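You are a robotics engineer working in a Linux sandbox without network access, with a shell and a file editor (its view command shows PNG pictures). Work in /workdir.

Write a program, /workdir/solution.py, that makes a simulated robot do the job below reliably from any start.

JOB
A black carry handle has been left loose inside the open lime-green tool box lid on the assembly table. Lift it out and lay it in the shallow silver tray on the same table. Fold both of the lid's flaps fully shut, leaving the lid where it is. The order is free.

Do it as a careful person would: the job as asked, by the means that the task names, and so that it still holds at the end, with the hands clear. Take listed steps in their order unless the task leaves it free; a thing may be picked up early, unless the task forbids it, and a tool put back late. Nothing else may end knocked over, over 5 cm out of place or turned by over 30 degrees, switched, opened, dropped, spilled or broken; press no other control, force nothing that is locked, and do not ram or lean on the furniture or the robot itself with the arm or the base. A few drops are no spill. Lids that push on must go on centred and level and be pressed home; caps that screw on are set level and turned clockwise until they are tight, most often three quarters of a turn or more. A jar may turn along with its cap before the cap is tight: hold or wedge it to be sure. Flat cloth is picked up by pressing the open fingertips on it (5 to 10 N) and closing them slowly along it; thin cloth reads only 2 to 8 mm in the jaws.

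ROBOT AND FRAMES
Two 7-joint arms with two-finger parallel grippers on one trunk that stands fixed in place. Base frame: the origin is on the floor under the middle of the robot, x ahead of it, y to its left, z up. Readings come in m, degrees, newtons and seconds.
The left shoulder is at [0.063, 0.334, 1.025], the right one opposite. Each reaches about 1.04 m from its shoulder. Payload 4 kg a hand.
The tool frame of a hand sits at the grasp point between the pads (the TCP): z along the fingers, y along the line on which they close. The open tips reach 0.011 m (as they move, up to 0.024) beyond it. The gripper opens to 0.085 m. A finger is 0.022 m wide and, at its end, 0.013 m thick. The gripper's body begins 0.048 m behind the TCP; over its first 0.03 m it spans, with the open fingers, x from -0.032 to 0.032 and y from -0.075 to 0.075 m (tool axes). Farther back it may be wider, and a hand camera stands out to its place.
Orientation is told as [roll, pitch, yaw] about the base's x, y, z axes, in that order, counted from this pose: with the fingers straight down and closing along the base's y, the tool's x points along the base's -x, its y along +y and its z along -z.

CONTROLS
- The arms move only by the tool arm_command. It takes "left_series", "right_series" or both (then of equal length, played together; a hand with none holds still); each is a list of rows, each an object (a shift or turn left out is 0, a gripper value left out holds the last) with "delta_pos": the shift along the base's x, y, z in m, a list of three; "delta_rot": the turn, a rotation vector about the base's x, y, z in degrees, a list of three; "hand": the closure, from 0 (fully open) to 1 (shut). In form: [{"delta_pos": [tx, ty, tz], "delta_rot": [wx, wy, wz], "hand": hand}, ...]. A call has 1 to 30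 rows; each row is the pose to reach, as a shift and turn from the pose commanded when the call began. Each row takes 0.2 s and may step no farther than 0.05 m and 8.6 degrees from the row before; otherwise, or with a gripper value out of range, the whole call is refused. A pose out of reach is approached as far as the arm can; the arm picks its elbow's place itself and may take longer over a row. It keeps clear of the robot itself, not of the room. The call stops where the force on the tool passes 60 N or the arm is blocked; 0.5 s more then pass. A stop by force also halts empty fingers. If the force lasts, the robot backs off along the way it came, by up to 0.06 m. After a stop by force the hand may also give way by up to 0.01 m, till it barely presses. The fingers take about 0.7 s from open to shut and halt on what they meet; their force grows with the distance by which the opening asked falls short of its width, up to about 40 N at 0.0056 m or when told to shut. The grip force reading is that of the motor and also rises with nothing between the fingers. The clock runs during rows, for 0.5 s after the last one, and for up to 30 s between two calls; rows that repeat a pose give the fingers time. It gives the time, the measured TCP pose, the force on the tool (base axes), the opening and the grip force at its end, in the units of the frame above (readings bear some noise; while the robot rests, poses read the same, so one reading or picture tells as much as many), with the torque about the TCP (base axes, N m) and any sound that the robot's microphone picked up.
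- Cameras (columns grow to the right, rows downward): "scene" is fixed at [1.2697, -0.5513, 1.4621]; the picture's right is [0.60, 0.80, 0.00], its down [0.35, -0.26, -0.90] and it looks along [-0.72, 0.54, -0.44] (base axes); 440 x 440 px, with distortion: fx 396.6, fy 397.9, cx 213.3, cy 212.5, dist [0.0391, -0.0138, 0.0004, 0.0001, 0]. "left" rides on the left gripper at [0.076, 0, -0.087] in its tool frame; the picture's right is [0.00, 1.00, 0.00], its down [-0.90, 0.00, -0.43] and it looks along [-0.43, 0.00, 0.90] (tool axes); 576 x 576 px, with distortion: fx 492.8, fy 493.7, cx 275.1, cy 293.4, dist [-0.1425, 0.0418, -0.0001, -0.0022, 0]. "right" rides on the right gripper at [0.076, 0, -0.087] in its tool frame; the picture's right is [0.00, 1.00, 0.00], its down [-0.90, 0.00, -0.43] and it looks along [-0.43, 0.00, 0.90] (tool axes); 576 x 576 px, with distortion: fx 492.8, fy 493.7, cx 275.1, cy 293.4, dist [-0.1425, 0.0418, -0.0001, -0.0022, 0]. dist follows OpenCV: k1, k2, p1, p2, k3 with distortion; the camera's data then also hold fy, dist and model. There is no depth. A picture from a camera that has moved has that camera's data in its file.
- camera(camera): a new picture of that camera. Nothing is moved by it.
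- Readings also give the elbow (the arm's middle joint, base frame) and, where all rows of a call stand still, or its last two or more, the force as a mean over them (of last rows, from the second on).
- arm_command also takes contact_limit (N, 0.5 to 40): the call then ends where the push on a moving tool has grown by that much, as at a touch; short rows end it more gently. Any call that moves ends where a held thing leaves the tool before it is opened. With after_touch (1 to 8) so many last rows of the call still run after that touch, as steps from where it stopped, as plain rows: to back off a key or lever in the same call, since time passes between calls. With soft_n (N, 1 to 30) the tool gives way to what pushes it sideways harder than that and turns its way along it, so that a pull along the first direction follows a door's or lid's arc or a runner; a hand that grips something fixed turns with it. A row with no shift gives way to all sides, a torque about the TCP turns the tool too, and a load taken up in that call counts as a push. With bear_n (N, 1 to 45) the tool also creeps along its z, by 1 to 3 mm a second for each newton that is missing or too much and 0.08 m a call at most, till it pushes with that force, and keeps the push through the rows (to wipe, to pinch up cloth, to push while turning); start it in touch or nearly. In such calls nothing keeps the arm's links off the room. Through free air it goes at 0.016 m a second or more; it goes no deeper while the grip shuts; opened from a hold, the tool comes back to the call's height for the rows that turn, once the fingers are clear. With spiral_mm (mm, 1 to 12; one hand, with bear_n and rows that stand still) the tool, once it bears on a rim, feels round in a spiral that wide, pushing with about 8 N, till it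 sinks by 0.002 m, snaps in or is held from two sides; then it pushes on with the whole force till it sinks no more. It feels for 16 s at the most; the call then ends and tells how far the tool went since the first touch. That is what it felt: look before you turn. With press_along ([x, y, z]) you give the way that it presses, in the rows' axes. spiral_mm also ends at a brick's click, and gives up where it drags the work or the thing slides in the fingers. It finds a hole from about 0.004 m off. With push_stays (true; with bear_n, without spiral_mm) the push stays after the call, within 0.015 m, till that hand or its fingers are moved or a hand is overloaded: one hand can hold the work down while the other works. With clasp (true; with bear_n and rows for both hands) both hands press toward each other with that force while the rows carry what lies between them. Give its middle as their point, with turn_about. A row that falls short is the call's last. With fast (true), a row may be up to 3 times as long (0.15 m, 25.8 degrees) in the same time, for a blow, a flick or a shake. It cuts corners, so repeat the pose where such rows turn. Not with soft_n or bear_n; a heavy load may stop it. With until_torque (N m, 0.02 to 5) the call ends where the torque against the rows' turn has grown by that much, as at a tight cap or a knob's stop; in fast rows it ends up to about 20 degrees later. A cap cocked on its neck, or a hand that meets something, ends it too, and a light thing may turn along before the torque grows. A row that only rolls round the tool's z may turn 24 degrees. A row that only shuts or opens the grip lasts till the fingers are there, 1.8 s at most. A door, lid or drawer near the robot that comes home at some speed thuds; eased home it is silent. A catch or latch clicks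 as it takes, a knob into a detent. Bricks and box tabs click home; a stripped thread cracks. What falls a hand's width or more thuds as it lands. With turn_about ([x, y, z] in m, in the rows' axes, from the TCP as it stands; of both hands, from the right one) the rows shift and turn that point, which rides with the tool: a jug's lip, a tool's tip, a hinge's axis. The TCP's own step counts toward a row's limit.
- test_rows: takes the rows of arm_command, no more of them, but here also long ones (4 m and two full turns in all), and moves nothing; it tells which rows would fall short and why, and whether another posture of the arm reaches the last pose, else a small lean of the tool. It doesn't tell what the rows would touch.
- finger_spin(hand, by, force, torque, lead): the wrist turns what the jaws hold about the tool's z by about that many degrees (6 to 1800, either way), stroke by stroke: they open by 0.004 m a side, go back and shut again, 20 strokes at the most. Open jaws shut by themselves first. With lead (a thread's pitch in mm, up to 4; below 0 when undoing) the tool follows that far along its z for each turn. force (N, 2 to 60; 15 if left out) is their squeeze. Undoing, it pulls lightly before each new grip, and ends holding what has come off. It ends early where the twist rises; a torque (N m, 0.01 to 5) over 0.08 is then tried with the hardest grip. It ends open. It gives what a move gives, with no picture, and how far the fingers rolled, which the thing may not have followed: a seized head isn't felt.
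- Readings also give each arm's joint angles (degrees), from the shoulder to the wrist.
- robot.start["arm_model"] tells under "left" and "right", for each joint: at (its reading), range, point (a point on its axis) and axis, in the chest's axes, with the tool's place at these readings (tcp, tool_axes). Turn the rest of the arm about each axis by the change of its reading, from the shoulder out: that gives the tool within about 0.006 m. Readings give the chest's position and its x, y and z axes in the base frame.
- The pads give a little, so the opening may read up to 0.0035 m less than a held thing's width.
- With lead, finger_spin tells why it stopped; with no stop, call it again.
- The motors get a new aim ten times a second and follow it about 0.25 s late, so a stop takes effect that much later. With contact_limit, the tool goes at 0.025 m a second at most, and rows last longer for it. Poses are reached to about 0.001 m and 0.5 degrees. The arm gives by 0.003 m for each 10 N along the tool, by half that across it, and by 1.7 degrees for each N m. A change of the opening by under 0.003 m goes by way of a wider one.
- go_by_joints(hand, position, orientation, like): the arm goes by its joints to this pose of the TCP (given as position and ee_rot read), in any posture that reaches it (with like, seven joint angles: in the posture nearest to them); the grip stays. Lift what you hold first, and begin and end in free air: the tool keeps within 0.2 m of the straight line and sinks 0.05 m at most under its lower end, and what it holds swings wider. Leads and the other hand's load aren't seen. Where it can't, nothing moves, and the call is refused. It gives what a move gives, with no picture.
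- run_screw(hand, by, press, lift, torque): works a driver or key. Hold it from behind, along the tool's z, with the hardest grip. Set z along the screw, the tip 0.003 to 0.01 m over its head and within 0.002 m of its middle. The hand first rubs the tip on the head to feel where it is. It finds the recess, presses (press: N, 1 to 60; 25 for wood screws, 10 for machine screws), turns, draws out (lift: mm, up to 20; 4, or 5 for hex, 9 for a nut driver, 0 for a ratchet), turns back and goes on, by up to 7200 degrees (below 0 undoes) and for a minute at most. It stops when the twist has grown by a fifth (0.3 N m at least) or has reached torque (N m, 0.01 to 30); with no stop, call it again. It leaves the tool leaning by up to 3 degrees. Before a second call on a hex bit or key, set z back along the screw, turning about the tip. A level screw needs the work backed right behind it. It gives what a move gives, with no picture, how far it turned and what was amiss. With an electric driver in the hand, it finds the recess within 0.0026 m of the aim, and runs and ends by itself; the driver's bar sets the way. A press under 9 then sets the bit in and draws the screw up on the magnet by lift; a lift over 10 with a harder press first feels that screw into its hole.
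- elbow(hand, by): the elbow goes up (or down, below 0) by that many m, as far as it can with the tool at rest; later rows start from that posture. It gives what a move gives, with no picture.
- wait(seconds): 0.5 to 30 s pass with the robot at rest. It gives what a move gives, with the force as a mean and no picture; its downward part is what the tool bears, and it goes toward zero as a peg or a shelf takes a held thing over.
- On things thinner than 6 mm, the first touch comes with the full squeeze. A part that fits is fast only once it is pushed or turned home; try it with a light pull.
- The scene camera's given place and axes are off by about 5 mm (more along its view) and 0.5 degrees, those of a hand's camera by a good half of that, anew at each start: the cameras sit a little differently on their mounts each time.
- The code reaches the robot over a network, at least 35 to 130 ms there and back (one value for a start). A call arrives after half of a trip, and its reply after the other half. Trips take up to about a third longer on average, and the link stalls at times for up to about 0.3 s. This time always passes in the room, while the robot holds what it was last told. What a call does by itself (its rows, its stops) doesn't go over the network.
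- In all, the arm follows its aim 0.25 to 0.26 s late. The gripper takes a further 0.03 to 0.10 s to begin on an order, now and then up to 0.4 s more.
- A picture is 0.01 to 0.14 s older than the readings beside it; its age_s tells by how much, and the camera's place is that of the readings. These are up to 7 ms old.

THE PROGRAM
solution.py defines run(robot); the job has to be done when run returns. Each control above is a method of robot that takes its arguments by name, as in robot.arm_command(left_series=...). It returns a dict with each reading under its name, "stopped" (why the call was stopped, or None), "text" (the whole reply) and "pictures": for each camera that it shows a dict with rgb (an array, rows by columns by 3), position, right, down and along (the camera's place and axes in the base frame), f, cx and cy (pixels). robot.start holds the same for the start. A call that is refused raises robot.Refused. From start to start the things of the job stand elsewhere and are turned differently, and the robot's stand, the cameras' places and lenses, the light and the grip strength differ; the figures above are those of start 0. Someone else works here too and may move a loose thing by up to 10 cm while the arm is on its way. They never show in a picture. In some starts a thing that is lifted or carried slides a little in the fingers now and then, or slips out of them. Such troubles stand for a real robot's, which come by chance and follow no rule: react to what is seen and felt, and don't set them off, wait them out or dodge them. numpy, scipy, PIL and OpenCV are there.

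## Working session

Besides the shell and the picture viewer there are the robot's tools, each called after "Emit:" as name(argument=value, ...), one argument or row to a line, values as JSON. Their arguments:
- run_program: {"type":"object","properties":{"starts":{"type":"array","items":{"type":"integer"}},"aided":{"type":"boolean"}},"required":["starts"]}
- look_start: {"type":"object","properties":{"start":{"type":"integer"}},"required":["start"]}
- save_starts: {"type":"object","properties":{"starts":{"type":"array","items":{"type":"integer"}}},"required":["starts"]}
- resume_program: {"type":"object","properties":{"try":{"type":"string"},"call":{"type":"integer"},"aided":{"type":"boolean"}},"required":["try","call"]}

Start 0 reads:
t: 0.0
left_position: [0.3713, 0.0605, 1.194]
left_ee_rot: [0.0, 0.0, 0.0]
left_ft_force: [0.3, -0.2, -0.1]
left_wrist_torque: [0.04, -0.02, 0.02]
left_grip_width: 0.0849
left_grip_force: 0.0
left_joint angles: [35.7, 14.8, -7.4, 62.2, 1.9, 103.1, 137.6]
left_elbow: [0.1473, 0.2722, 1.4338]
right_position: [0.3665, -0.2769, 1.1942]
right_ee_rot: [0.0, -0.1, 0.0]
right_ft_force: [0.3, 0.9, 0.1]
right_wrist_torque: [-0.01, 0.0, -0.03]
right_grip_width: 0.0853
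right_grip_force: 0.0
right_joint angles: [107.4, -15.8, 75.3, 80.6, 15.8, 103.0, 150.9]
right_elbow: [0.1033, -0.4356, 1.432]
chest position: [0.0001, 0.0, 1.0248]
chest axes: [[1.0, -0.0002, 0.0], [0.0002, 1.0, 0.0], [0.0, 0.0, 1.0]]
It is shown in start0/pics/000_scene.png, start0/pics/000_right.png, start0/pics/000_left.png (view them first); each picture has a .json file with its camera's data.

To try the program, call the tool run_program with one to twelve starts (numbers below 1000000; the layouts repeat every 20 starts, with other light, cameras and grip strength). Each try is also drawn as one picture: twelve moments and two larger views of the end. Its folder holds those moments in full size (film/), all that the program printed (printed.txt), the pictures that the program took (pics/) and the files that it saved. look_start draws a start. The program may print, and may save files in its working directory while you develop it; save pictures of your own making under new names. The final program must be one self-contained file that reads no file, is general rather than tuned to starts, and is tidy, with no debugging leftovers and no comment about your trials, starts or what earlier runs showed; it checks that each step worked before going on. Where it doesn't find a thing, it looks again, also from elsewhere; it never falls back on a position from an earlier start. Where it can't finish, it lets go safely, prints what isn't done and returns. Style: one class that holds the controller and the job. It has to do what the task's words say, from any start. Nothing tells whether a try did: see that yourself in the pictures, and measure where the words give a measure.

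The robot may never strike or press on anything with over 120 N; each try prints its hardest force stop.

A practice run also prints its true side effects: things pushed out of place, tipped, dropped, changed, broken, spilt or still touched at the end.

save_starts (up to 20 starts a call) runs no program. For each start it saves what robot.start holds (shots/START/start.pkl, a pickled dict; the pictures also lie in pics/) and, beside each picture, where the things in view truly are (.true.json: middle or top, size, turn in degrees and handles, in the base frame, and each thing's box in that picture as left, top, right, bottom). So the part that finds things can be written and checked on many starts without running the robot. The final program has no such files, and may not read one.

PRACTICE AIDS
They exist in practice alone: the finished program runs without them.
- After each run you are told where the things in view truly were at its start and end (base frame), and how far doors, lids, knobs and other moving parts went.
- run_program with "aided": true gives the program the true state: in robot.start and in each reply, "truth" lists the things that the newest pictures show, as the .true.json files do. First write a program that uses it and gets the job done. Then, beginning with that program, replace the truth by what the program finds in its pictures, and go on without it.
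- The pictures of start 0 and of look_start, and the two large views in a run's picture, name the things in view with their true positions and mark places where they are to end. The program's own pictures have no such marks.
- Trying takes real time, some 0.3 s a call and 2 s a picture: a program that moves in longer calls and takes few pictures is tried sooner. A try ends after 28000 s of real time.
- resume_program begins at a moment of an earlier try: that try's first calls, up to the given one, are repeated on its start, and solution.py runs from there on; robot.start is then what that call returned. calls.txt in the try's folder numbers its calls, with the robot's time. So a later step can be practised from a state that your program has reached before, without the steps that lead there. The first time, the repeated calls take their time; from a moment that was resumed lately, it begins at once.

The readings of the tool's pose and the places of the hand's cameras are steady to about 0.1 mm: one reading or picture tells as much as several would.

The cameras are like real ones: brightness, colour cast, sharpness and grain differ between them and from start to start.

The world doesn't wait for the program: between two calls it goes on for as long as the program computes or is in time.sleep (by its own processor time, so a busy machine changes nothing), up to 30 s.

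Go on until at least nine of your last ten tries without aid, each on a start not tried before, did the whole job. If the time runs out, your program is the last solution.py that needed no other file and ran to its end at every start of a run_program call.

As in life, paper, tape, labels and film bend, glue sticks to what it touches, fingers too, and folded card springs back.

```bash
cd /workdir; ls -laR . | head -50; cat start0/pics/*.json; nproc; python3 -V
```

```text
.:
total 16
drwxr-xr-x  4 agent agent 4096 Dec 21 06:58 .
drwxr-xr-x 22 root  root  4096 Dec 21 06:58 ..
drwxr-xr-x  2 agent agent 4096 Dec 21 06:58 pics
drwxr-xr-x  3 agent agent 4096 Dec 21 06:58 start0

./pics:
total 8
drwxr-xr-x 2 agent agent 4096 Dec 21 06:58 .
drwxr-xr-x 4 agent agent 4096 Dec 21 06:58 ..

./start0:
total 12
drwxr-xr-x 3 agent agent 4096 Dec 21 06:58 .
drwxr-xr-x 4 agent agent 4096 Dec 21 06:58 ..
drwxr-xr-x 2 agent agent 4096 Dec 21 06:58 pics

./start0/pics:
total 1084
drwxr-xr-x 2 agent agent   4096 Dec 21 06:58 .
drwxr-xr-x 3 agent agent   4096 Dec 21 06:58 ..
-rw-r--r-- 1 agent agent    277 Jan  1  1970 000_left.json
-rw-r--r-- 1 agent agent 387757 Jan  1  1970 000_left.png
-rw-r--r-- 1 agent agent    277 Jan  1  1970 000_right.json
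-rw-r--r-- 1 agent agent 402956 Jan  1  1970 000_right.png
-rw-r--r-- 1 agent agent    276 Jan  1  1970 000_scene.json
-rw-r--r-- 1 agent agent 293074 Jan  1  1970 000_scene.png
{"position": [0.2946, 0.0599, 1.2812], "right": [-0.0002, 1.0, -0.0002], "down": [0.9033, 0.0003, 0.4291], "along": [0.4291, -0.0002, -0.9033], "f": 492.8, "cx": 275.1, "cy": 293.4, "fy": 493.7, "dist": [-0.1425, 0.0418, -0.0001, -0.0022, 0], "model": "radial", "age_s": 0.049}{"position": [0.2909, -0.2764, 1.2809], "right": [0.0004, 1.0, -0.0009], "down": [0.9029, 0.0001, 0.4299], "along": [0.4299, -0.0009, -0.9029], "f": 492.8, "cx": 275.1, "cy": 293.4, "fy": 493.7, "dist": [-0.1425, 0.0418, -0.0001, -0.0022, 0], "model": "radial", "age_s": 0.023}{"position": [1.2697, -0.5513, 1.4621], "right": [0.5967, 0.8025, 0.0], "down": [0.3505, -0.2606, -0.8996], "along": [-0.7219, 0.5368, -0.4368], "f": 396.6, "cx": 213.3, "cy": 212.5, "fy": 397.9, "dist": [0.0391, -0.0138, 0.0004, 0.0001, 0], "model": "radial", "age_s": 0.076}2
Python 3.13.15
```

View /workdir/start0/pics/000_scene.png

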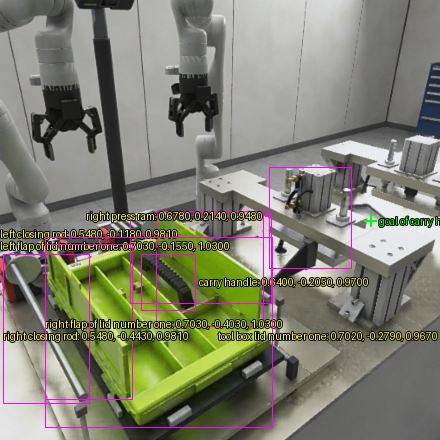

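View /workdir/start0/pics/000_left.png

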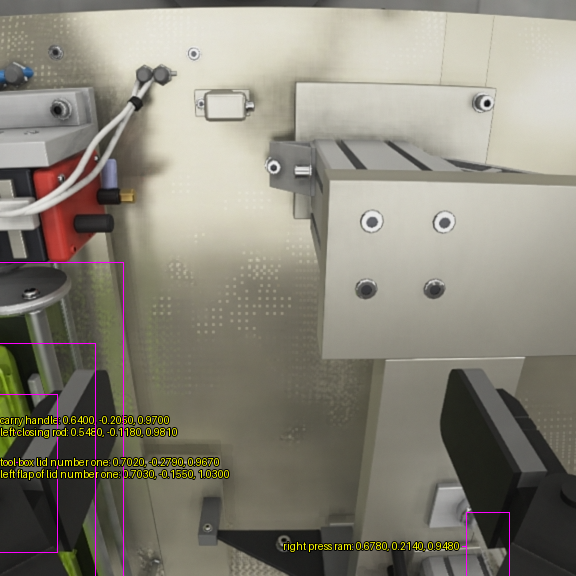

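View /workdir/start0/pics/000_right.png

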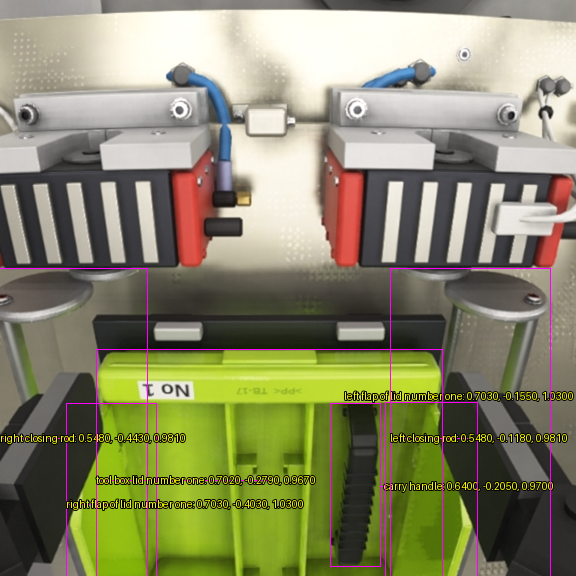

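Emit:
save_starts(
  starts=[0,1,2,3,4,5,6,7,8,9,10,11,12,13,14,15,16,17,18,19],
)

```text
shots/0: start.pkl, pics/000_scene.true.json, pics/000_right.true.json, pics/000_left.true.json
shots/1: start.pkl, pics/000_scene.true.json, pics/000_right.true.json, pics/000_left.true.json
shots/2: start.pkl, pics/000_scene.true.json, pics/000_right.true.json, pics/000_left.true.json
shots/3: start.pkl, pics/000_scene.true.json, pics/000_right.true.json, pics/000_left.true.json
shots/4: start.pkl, pics/000_scene.true.json, pics/000_right.true.json, pics/000_left.true.json
shots/5: start.pkl, pics/000_scene.true.json, pics/000_right.true.json, pics/000_left.true.json
shots/6: start.pkl, pics/000_scene.true.json, pics/000_right.true.json, pics/000_left.true.json
shots/7: start.pkl, pics/000_scene.true.json, pics/000_right.true.json, pics/000_left.true.json
shots/8: start.pkl, pics/000_scene.true.json, pics/000_right.true.json, pics/000_left.true.json
shots/9: start.pkl, pics/000_scene.true.json, pics/000_right.true.json, pics/000_left.true.json
shots/10: start.pkl, pics/000_scene.true.json, pics/000_right.true.json, pics/000_left.true.json
shots/11: start.pkl, pics/000_scene.true.json, pics/000_right.true.json, pics/000_left.true.json
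shots/12: start.pkl, pics/000_scene.true.json, pics/000_right.true.json, pics/000_left.true.json
shots/13: start.pkl, pics/000_scene.true.json, pics/000_right.true.json, pics/000_left.true.json
shots/14: start.pkl, pics/000_scene.true.json, pics/000_right.true.json, pics/000_left.true.json
shots/15: start.pkl, pics/000_scene.true.json, pics/000_right.true.json, pics/000_left.true.json
shots/16: start.pkl, pics/000_scene.true.json, pics/000_right.true.json, pics/000_left.true.json
shots/17: start.pkl, pics/000_scene.true.json, pics/000_right.true.json, pics/000_left.true.json
shots/18: start.pkl, pics/000_scene.true.json, pics/000_right.true.json, pics/000_left.true.json
shots/19: start.pkl, pics/000_scene.true.json, pics/000_right.true.json, pics/000_left.true.json
```

Emit:
look_start(
  start=1,
)

```text
t: 0.0
left_position: [0.3724, 0.054, 1.1952]
left_ee_rot: [0.0, 0.0, 0.0]
left_ft_force: [0.5, 0.2, 0.1]
left_wrist_torque: [-0.03, 0.01, -0.02]
left_grip_width: 0.0852
left_grip_force: 0.0
left_joint angles: [39.3, 15.4, -3.0, 61.0, 0.8, 103.6, 138.0]
left_elbow: [0.1499, 0.2652, 1.4306]
right_position: [0.3765, -0.2639, 1.1951]
right_ee_rot: [0.0, 0.0, 0.0]
right_ft_force: [-0.2, 0.4, -0.6]
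right_wrist_torque: [-0.01, -0.02, -0.01]
right_grip_width: 0.0852
right_grip_force: 0.1
right_joint angles: [-53.0, 14.4, -84.9, 75.6, 14.7, 102.7, 151.5]
right_elbow: [0.1119, -0.4178, 1.4313]
chest position: [-0.0001, 0.0, 1.0248]
chest axes: [[1.0, -0.0002, 0.0], [0.0002, 1.0, 0.0], [0.0, 0.0, 1.0]]
pictures: runs/002_start1/pics/000_scene.png, runs/002_start1/pics/000_right.png, runs/002_start1/pics/000_left.png
```

```bash
cd /workdir; ls shots/0 shots/0/pics; for c in scene right left; do cat shots/0/pics/000_$c.true.json; echo; done; python3 -c "
import pickle
d=pickle.load(open('shots/0/start.pkl','rb'))
for k,v in d.items():
    if k!='pictures': print(k,':',v)
print({k:(v if k!='rgb' else v.shape) for k,v in d['pictures']['scene'].items()})
"
```

```text
shots/0:
pics
start.pkl

shots/0/pics:
000_left.json
000_left.png
000_left.true.json
000_right.json
000_right.png
000_right.true.json
000_scene.json
000_scene.png
000_scene.true.json
{"time_s": 0.0, "things": [{"name": "carry handle", "centre": [0.64, -0.205, 0.97], "size": [0.029, 0.19, 0.042], "yaw": -90.0, "tilt": 0, "foot_top_z": [0.949, 0.991], "box": [141, 254, 195, 310]}, {"name": "weighing tray", "top": [0.624, 0.587, 0.854], "size": [0.224, 0.114], "yaw": -27.0}, {"name": "left flap of lid number one", "centre": [0.703, -0.155, 1.03], "handles": [[0.702, -0.152, 1.084]], "moves": "turns", "axis": [-1.0, 0.0, 0.0], "pivot": [0.702, -0.156, 0.986], "now": 91.0, "shut_open": [0.0, 98.0], "box": [156, 211, 263, 326]}, {"name": "right flap of lid number one", "centre": [0.703, -0.403, 1.03], "handles": [[0.702, -0.403, 1.084]], "moves": "turns", "axis": [1.0, 0.0, 0.0], "pivot": [0.702, -0.404, 0.986], "now": 88.0, "shut_open": [0.0, 98.0], "box": [45, 244, 132, 399]}, {"name": "left closing rod", "centre":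 [0.548, -0.118, 0.981], "moves": "turns", "axis": [1.0, 0.0, 0.0], "pivot": [0.43, -0.158, 0.94], "now": -0.0, "shut_open": [0.0, 80.0], "box": [130, 215, 271, 303]}, {"name": "right closing rod", "centre": [0.548, -0.443, 0.981], "moves": "turns", "axis": [-1.0, 0.0, 0.0], "pivot": [0.43, -0.402, 0.94], "now": -0.0, "shut_open": [0.0, 80.0], "box": [3, 254, 89, 403]}, {"name": "tool box lid number one", "centre": [0.702, -0.279, 0.967], "size": [0.272, 0.418, 0.044], "yaw": -90.0, "tilt": 0, "foot_top_z": [0.945, 0.989], "box": [45, 237, 272, 427]}, {"name": "right press ram", "centre": [0.678, 0.214, 0.948], "moves": "slides", "axis": [0.0, 0.0, -1.0], "now": 0.0, "shut_open": [0.0, 0.05], "box": [269, 167, 351, 268]}]}
{"time_s": 0.0, "things": [{"name": "carry handle", "centre": [0.64, -0.205, 0.97], "size": [0.029, 0.19, 0.042], "yaw": -90.0, "tilt": 0, "foot_top_z": [0.949, 0.991], "box": [330, 403, 380, 566]}, {"name": "weighing tray", "top": [0.624, 0.587, 0.854], "size": [0.224, 0.114], "yaw": -27.0}, {"name": "left flap of lid number one", "centre": [0.703, -0.155, 1.03], "handles": [[0.702, -0.152, 1.084]], "moves": "turns", "axis": [-1.0, 0.0, 0.0], "pivot": [0.702, -0.156, 0.986], "now": 91.0, "shut_open": [0.0, 98.0], "box": [385, 402, 477, 607]}, {"name": "right flap of lid number one", "centre": [0.703, -0.403, 1.03], "handles": [[0.702, -0.403, 1.084]], "moves": "turns", "axis": [1.0, 0.0, 0.0], "pivot": [0.702, -0.404, 0.986], "now": 88.0, "shut_open": [0.0, 98.0], "box": [66, 403, 156, 608]}, {"name": "left closing rod", "centre": [0.548, -0.118, 0.981], "moves": "turns", "axis": [1.0, 0.0, 0.0], "pivot": [0.43, -0.158, 0.94], "now": -0.0, "shut_open": [0.0, 80.0], "box": [390, 268, 550, 607]}, {"name": "right closing rod", "centre": [0.548, -0.443, 0.981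], "moves": "turns", "axis": [-1.0, 0.0, 0.0], "pivot": [0.43, -0.402, 0.94], "now": -0.0, "shut_open": [0.0, 80.0], "box": [-13, 268, 147, 608]}, {"name": "tool box lid number one", "centre": [0.702, -0.279, 0.967], "size": [0.272, 0.418, 0.044], "yaw": -90.0, "tilt": 0, "foot_top_z": [0.945, 0.989], "box": [96, 349, 442, 606]}, {"name": "right press ram", "centre": [0.678, 0.214, 0.948], "moves": "slides", "axis": [0.0, 0.0, -1.0], "now": 0.0, "shut_open": [0.0, 0.05]}]}
{"time_s": 0.0, "things": [{"name": "carry handle", "centre": [0.64, -0.205, 0.97], "size": [0.029, 0.19, 0.042], "yaw": -90.0, "tilt": 0, "foot_top_z": [0.949, 0.991], "box": [-41, 393, -9, 444]}, {"name": "weighing tray", "top": [0.624, 0.587, 0.854], "size": [0.224, 0.114], "yaw": -27.0}, {"name": "left flap of lid number one", "centre": [0.703, -0.155, 1.03], "handles": [[0.702, -0.152, 1.084]], "moves": "turns", "axis": [-1.0, 0.0, 0.0], "pivot": [0.702, -0.156, 0.986], "now": 91.0, "shut_open": [0.0, 98.0], "box": [-41, 394, 57, 552]}, {"name": "right flap of lid number one", "centre": [0.703, -0.403, 1.03], "handles": [[0.702, -0.403, 1.084]], "moves": "turns", "axis": [1.0, 0.0, 0.0], "pivot": [0.702, -0.404, 0.986], "now": 88.0, "shut_open": [0.0, 98.0]}, {"name": "left closing rod", "centre": [0.548, -0.118, 0.981], "moves": "turns", "axis": [1.0, 0.0, 0.0], "pivot": [0.43, -0.158, 0.94], "now": -0.0, "shut_open": [0.0, 80.0], "box": [-42, 262, 123, 607]}, {"name": "right closing rod", "centre": [0.548, -0.443, 0.981], "moves": "turns", "axis": [-1.0, 0.0, 0.0], "pivot": [0.43, -0.402, 0.94], "now": -0.0, "shut_open": [0.0, 80.0]}, {"name": "tool box lid number one", "centre": [0.702, -0.279, 0.967], "size": [0.272, 0.418, 0.044], "yaw": -90.0, "tilt": 0, "foot_top_z": [0.945, 0.989], "box":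 [-42, 343, 95, 605]}, {"name": "right press ram", "centre": [0.678, 0.214, 0.948], "moves": "slides", "axis": [0.0, 0.0, -1.0], "now": 0.0, "shut_open": [0.0, 0.05], "box": [466, 512, 509, 582]}]}
stopped : None
text : t: 0.0
left_position: [0.3713, 0.0605, 1.194]
left_ee_rot: [0.0, 0.0, 0.0]
left_ft_force: [0.3, -0.2, -0.1]
left_wrist_torque: [0.04, -0.02, 0.02]
left_grip_width: 0.0849
left_grip_force: 0.0
left_joint angles: [35.7, 14.8, -7.4, 62.2, 1.9, 103.1, 137.6]
left_elbow: [0.1473, 0.2722, 1.4338]
right_position: [0.3665, -0.2769, 1.1942]
right_ee_rot: [0.0, -0.1, 0.0]
right_ft_force: [0.3, 0.9, 0.1]
right_wrist_torque: [-0.01, 0.0, -0.03]
right_grip_width: 0.0853
right_grip_force: 0.0
right_joint angles: [107.4, -15.8, 75.3, 80.6, 15.8, 103.0, 150.9]
right_elbow: [0.1033, -0.4356, 1.432]
chest position: [0.0001, 0.0, 1.0248]
chest axes: [[1.0, -0.0002, 0.0], [0.0002, 1.0, 0.0], [0.0, 0.0, 1.0]]
t : 0.0
left_position : [0.3713, 0.0605, 1.194]
left_ee_rot : [0.0, 0.0, 0.0]
left_ft_force : [0.3, -0.2, -0.1]
left_wrist_torque : [0.04, -0.02, 0.02]
left_grip_width : 0.0849
left_grip_force : 0.0
left_joint angles : [35.7, 14.8, -7.4, 62.2, 1.9, 103.1, 137.6]
left_elbow : [0.1473, 0.2722, 1.4338]
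right_position : [0.3665, -0.2769, 1.1942]
right_ee_rot : [0.0, -0.1, 0.0]
right_ft_force : [0.3, 0.9, 0.1]
right_wrist_torque : [-0.01, 0.0, -0.03]
right_grip_width : 0.0853
right_grip_force : 0.0
right_joint angles : [107.4, -15.8, 75.3, 80.6, 15.8, 103.0, 150.9]
right_elbow : [0.1033, -0.4356, 1.432]
chest position : [0.0001, 0.0, 1.0248]
chest axes : [[1.0, -0.0002, 0.0], [0.0002, 1.0, 0.0], [0.0, 0.0, 1.0]]
arm_model : {'left': {'at': [35.71, 14.8, -7.37, 62.15, 1.93, 103.15, 137.6], 'range': [[-175.0, 175.0], [-126.0, 126.0], [-175.0, 175.0], [2.0, 145.0], [-175.0, 175.0], [-117.0, 117.0], [-175.0, 175.0]], 'point': [[0.06, 0.33, -0.1284], [0.0631, 0.3344, 0.0], [0.1105, 0.3082, 0.2034], [0.1498, 0.2721, 0.407], [0.2954, 0.1306, 0.4546], [0.3714, 0.0609, 0.4787], [0.3713, 0.0607, 0.3113]], 'axis': [[0.0, 0.0, -1.0], [0.5837, 0.8119, 0.0], [0.2075, -0.1492, 0.9668], [0.6797, 0.7328, -0.0328], [0.719, -0.6567, 0.2276], [0.6744, 0.7384, -0.0001], [0.0, -0.0001, -1.0]], 'slides': [False, False, False, False, False, False, False], 'tcp': [0.3713, 0.0607, 0.1692], 'tool_axes': [[-1.0, 0.0001, 0.0], [0.0001, 1.0, -0.0001], [0.0, -0.0001, -1.0]]}, 'right': {'at': [107.44, -15.85, 75.29, 80.63, 15.79, 102.98, 150.91], 'range': [[-175.0, 175.0], [-126.0, 126.0], [-175.0, 175.0], [2.0, 145.0], [-175.0, 175.0], [-117.0, 117.0], [-175.0, 175.0]], 'point': [[0.06, -0.33, -0.1284], [0.0651, -0.3284, 0.0], [0.0884, -0.3813, 0.2024], [0.1023, -0.4309, 0.4065], [0.2765, -0.3271, 0.4551], [0.3666, -0.2767, 0.4789], [0.3667, -0.2767, 0.3114]], 'axis': [[0.0, 0.0, 1.0], [-0.954, -0.2997, 0.0], [-0.0819, 0.2605, -0.962], [-0.5211, 0.8116, 0.2641], [-0.8516, -0.4735, -0.2251], [-0.4857, 0.8741, -0.0011], [-0.001, 0.0007, 1.0]], 'slides': [False, False, False, False, False, False, False],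 'tcp': [0.3668, -0.2768, 0.1694], 'tool_axes': [[-1.0, 0.0005, -0.001], [0.0005, 1.0, -0.0007], [0.001, -0.0007, -1.0]]}}
{'position': array([ 1.2697, -0.5513,  1.4621]), 'right': array([0.5967, 0.8025, 0.    ]), 'down': array([ 0.3505, -0.2606, -0.8996]), 'along': array([-0.7219,  0.5368, -0.4368]), 'f': 396.6, 'cx': 213.3, 'cy': 212.5, 'fy': 397.9, 'dist': array([ 0.0391, -0.0138,  0.0004,  0.0001,  0.    ]), 'model': 'radial', 'age_s': 0.076, 'rgb': (440, 440, 3)}
```

```bash
cd /workdir; mkdir -p v; python3 -c "
import pickle,numpy as np,cv2
for cam,sz in (('scene',400),('right',400),('left',400)):
    ims=[]
    for s in range(20):
        d=pickle.load(open(f'shots/{s}/start.pkl','rb'))
        im=cv2.resize(d['pictures'][cam]['rgb'][:,:,::-1],(sz,sz),interpolation=cv2.INTER_AREA).copy()
        cv2.putText(im,str(s),(5,25),0,0.9,(0,0,255),2)
        ims.append(im)
    cv2.imwrite(f'v/all_{cam}.png',np.vstack([np.hstack(ims[i*5:i*5+5]) for i in range(4)]))
"
```

```text
(no output)
```

View /workdir/v/all_scene.png

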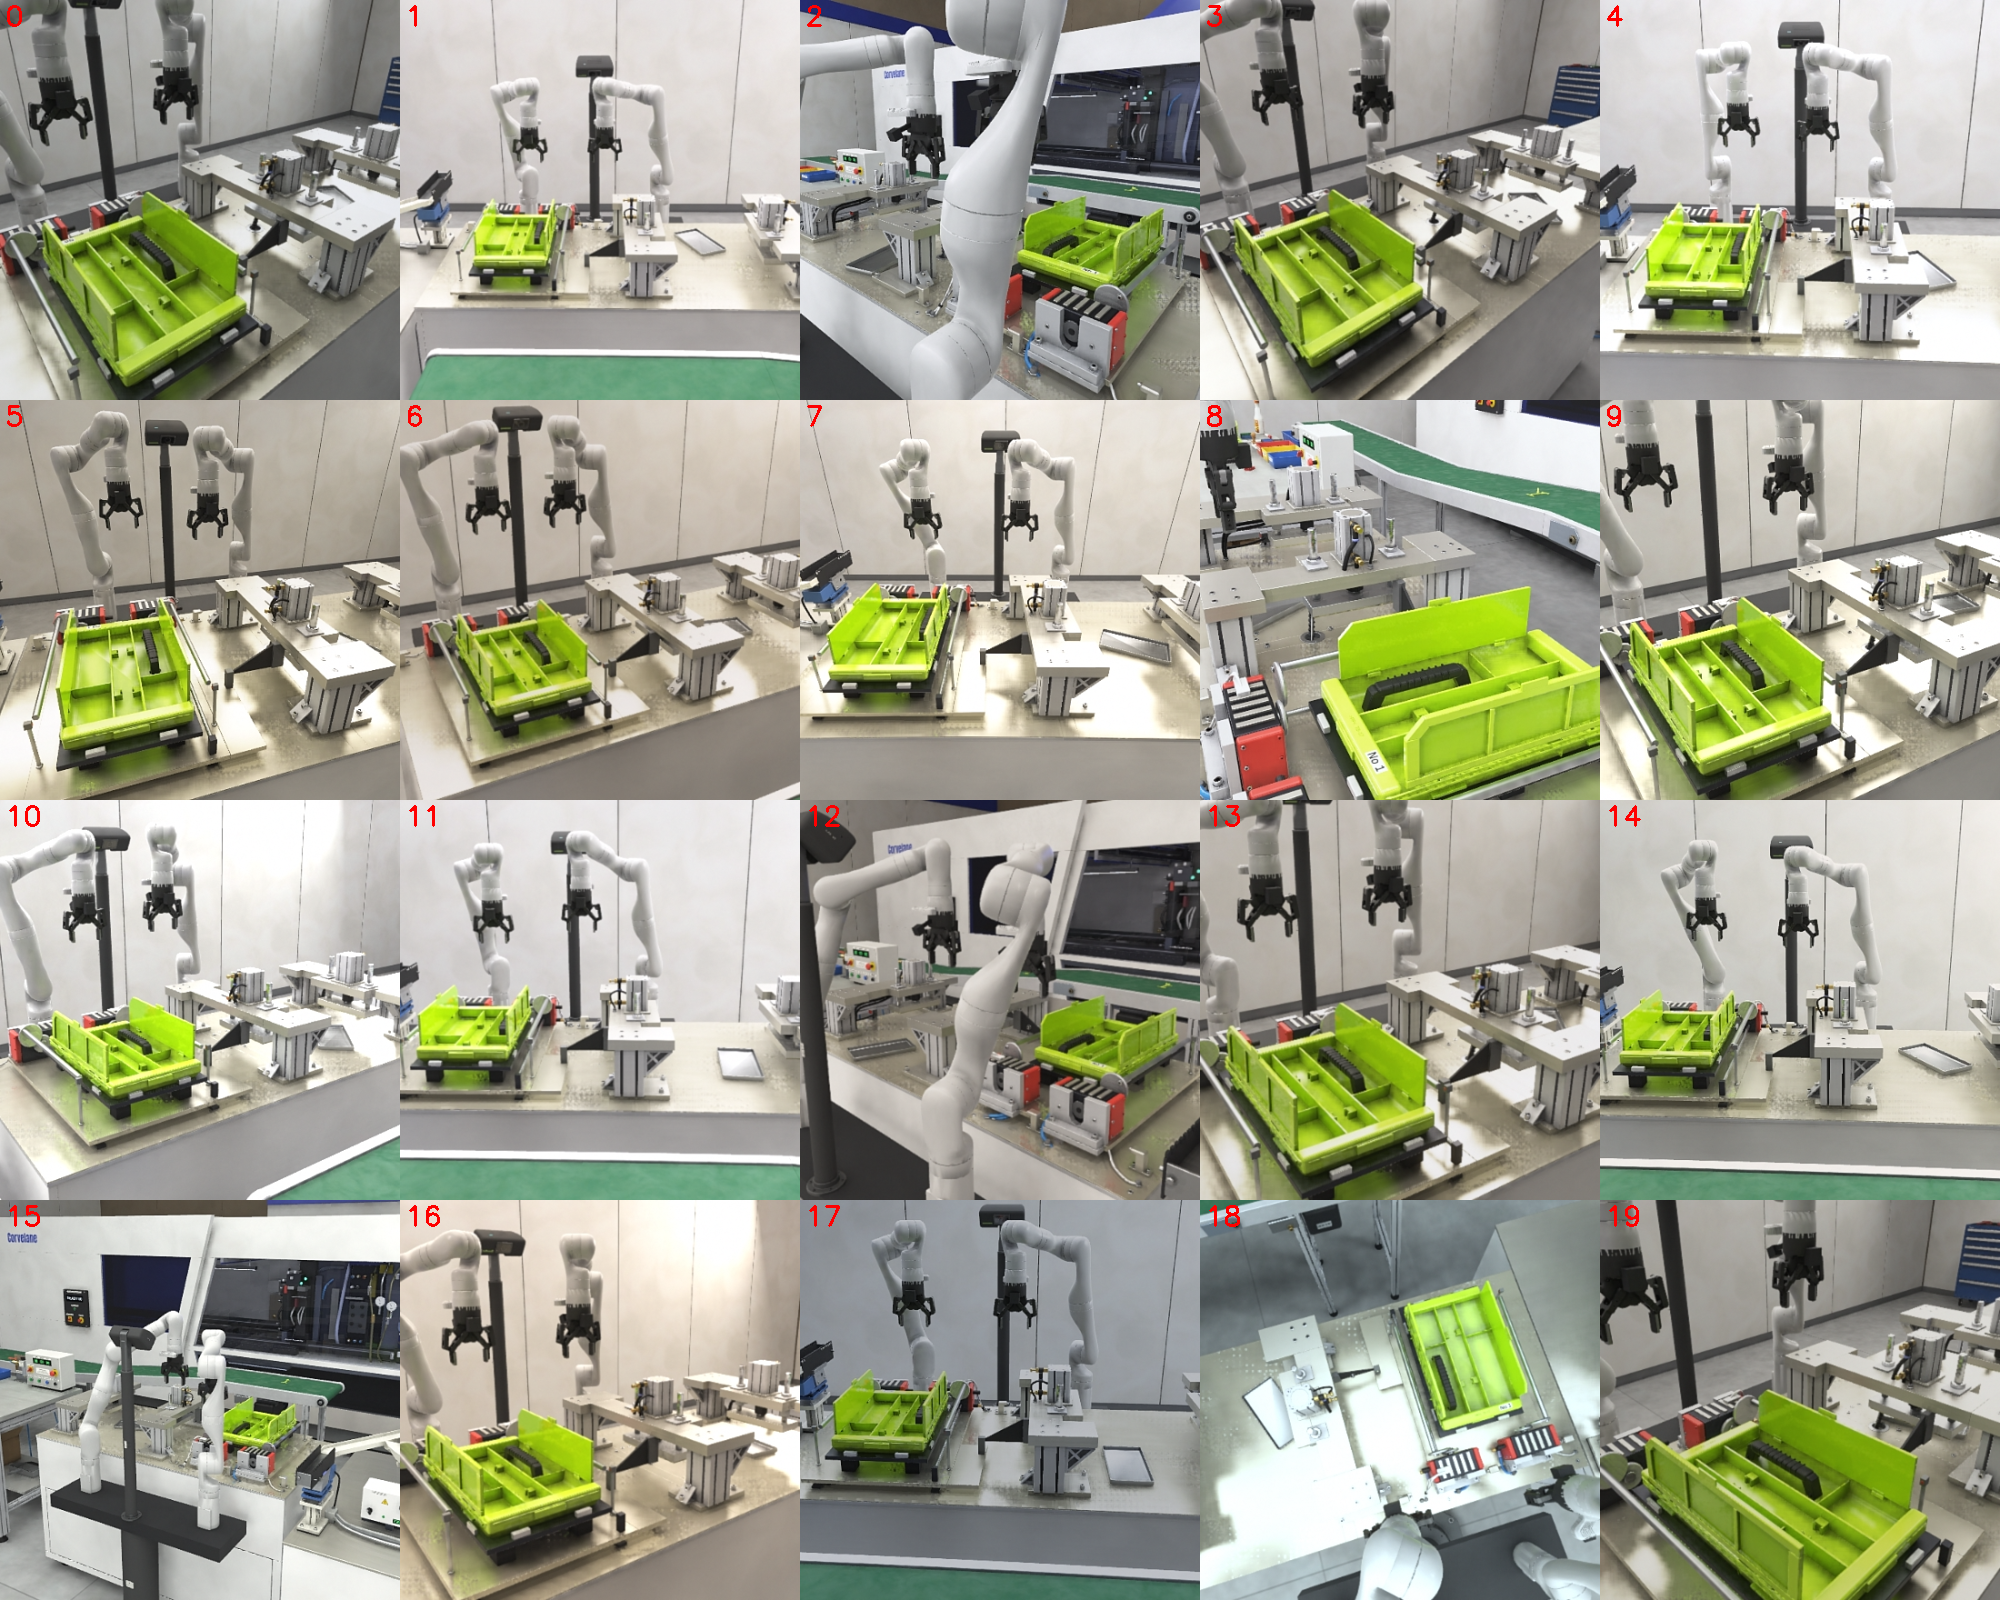

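```bash
cd /workdir; python3 -c "
import json,pickle
for s in range(20):
    T={}
    for c in ('scene','right','left'):
        for t in json.load(open(f'shots/{s}/pics/000_{c}.true.json'))['things']: T[t['name']]=t
    h=T['carry handle'];tr=T.get('weighing tray');l=T['tool box lid number one'];lf=T['left flap of lid number one'];rf=T['right flap of lid number one']
    d=pickle.load(open(f'shots/{s}/start.pkl','rb'))
    print(s,'H',h['centre'],h['yaw'],h['tilt'],h['size'],'| T',tr['top'],tr['yaw'],tr['size'],'| L',l['centre'],l['yaw'],'|',lf['now'],rf['now'],lf['pivot'],rf['pivot'])
    print('     ',d['left_position'],d['right_position'],d['left_joint angles'],d['right_joint angles'], d['pictures']['left']['f'],d['pictures']['left']['rgb'].shape, [k for k in T if k not in ('carry handle','weighing tray','tool box lid number one') and 'flap' not in k and 'rod' not in k])
"
```

```text
0 H [0.64, -0.205, 0.97] -90.0 0 [0.029, 0.19, 0.042] | T [0.624, 0.587, 0.854] -27.0 [0.224, 0.114] | L [0.702, -0.279, 0.967] -90.0 | 91.0 88.0 [0.702, -0.156, 0.986] [0.702, -0.404, 0.986]
      [0.3713, 0.0605, 1.194] [0.3665, -0.2769, 1.1942] [35.7, 14.8, -7.4, 62.2, 1.9, 103.1, 137.6] [107.4, -15.8, 75.3, 80.6, 15.8, 103.0, 150.9] 492.8 (576, 576, 3) ['right press ram']
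1 H [0.632, -0.205, 0.97] -90.0 0 [0.029, 0.19, 0.042] | T [0.474, 0.46, 0.854] 24.0 [0.224, 0.114] | L [0.694, -0.279, 0.967] -90.0 | 91.0 88.0 [0.694, -0.156, 0.986] [0.694, -0.404, 0.986]
      [0.3724, 0.054, 1.1952] [0.3765, -0.2639, 1.1951] [39.3, 15.4, -3.0, 61.0, 0.8, 103.6, 138.0] [-53.0, 14.4, -84.9, 75.6, 14.7, 102.7, 151.5] 492.8 (576, 576, 3) ['right press ram']Traceback (most recent call last):
  File "<string>", line 7, in <module>
    h=T['carry handle'];tr=T.get('weighing tray');l=T['tool box lid number one'];lf=T['left flap of lid number one'];rf=T['right flap of lid number one']
                                                    ~^^^^^^^^^^^^^^^^^^^^^^^^^^^
KeyError: 'tool box lid number one'
```

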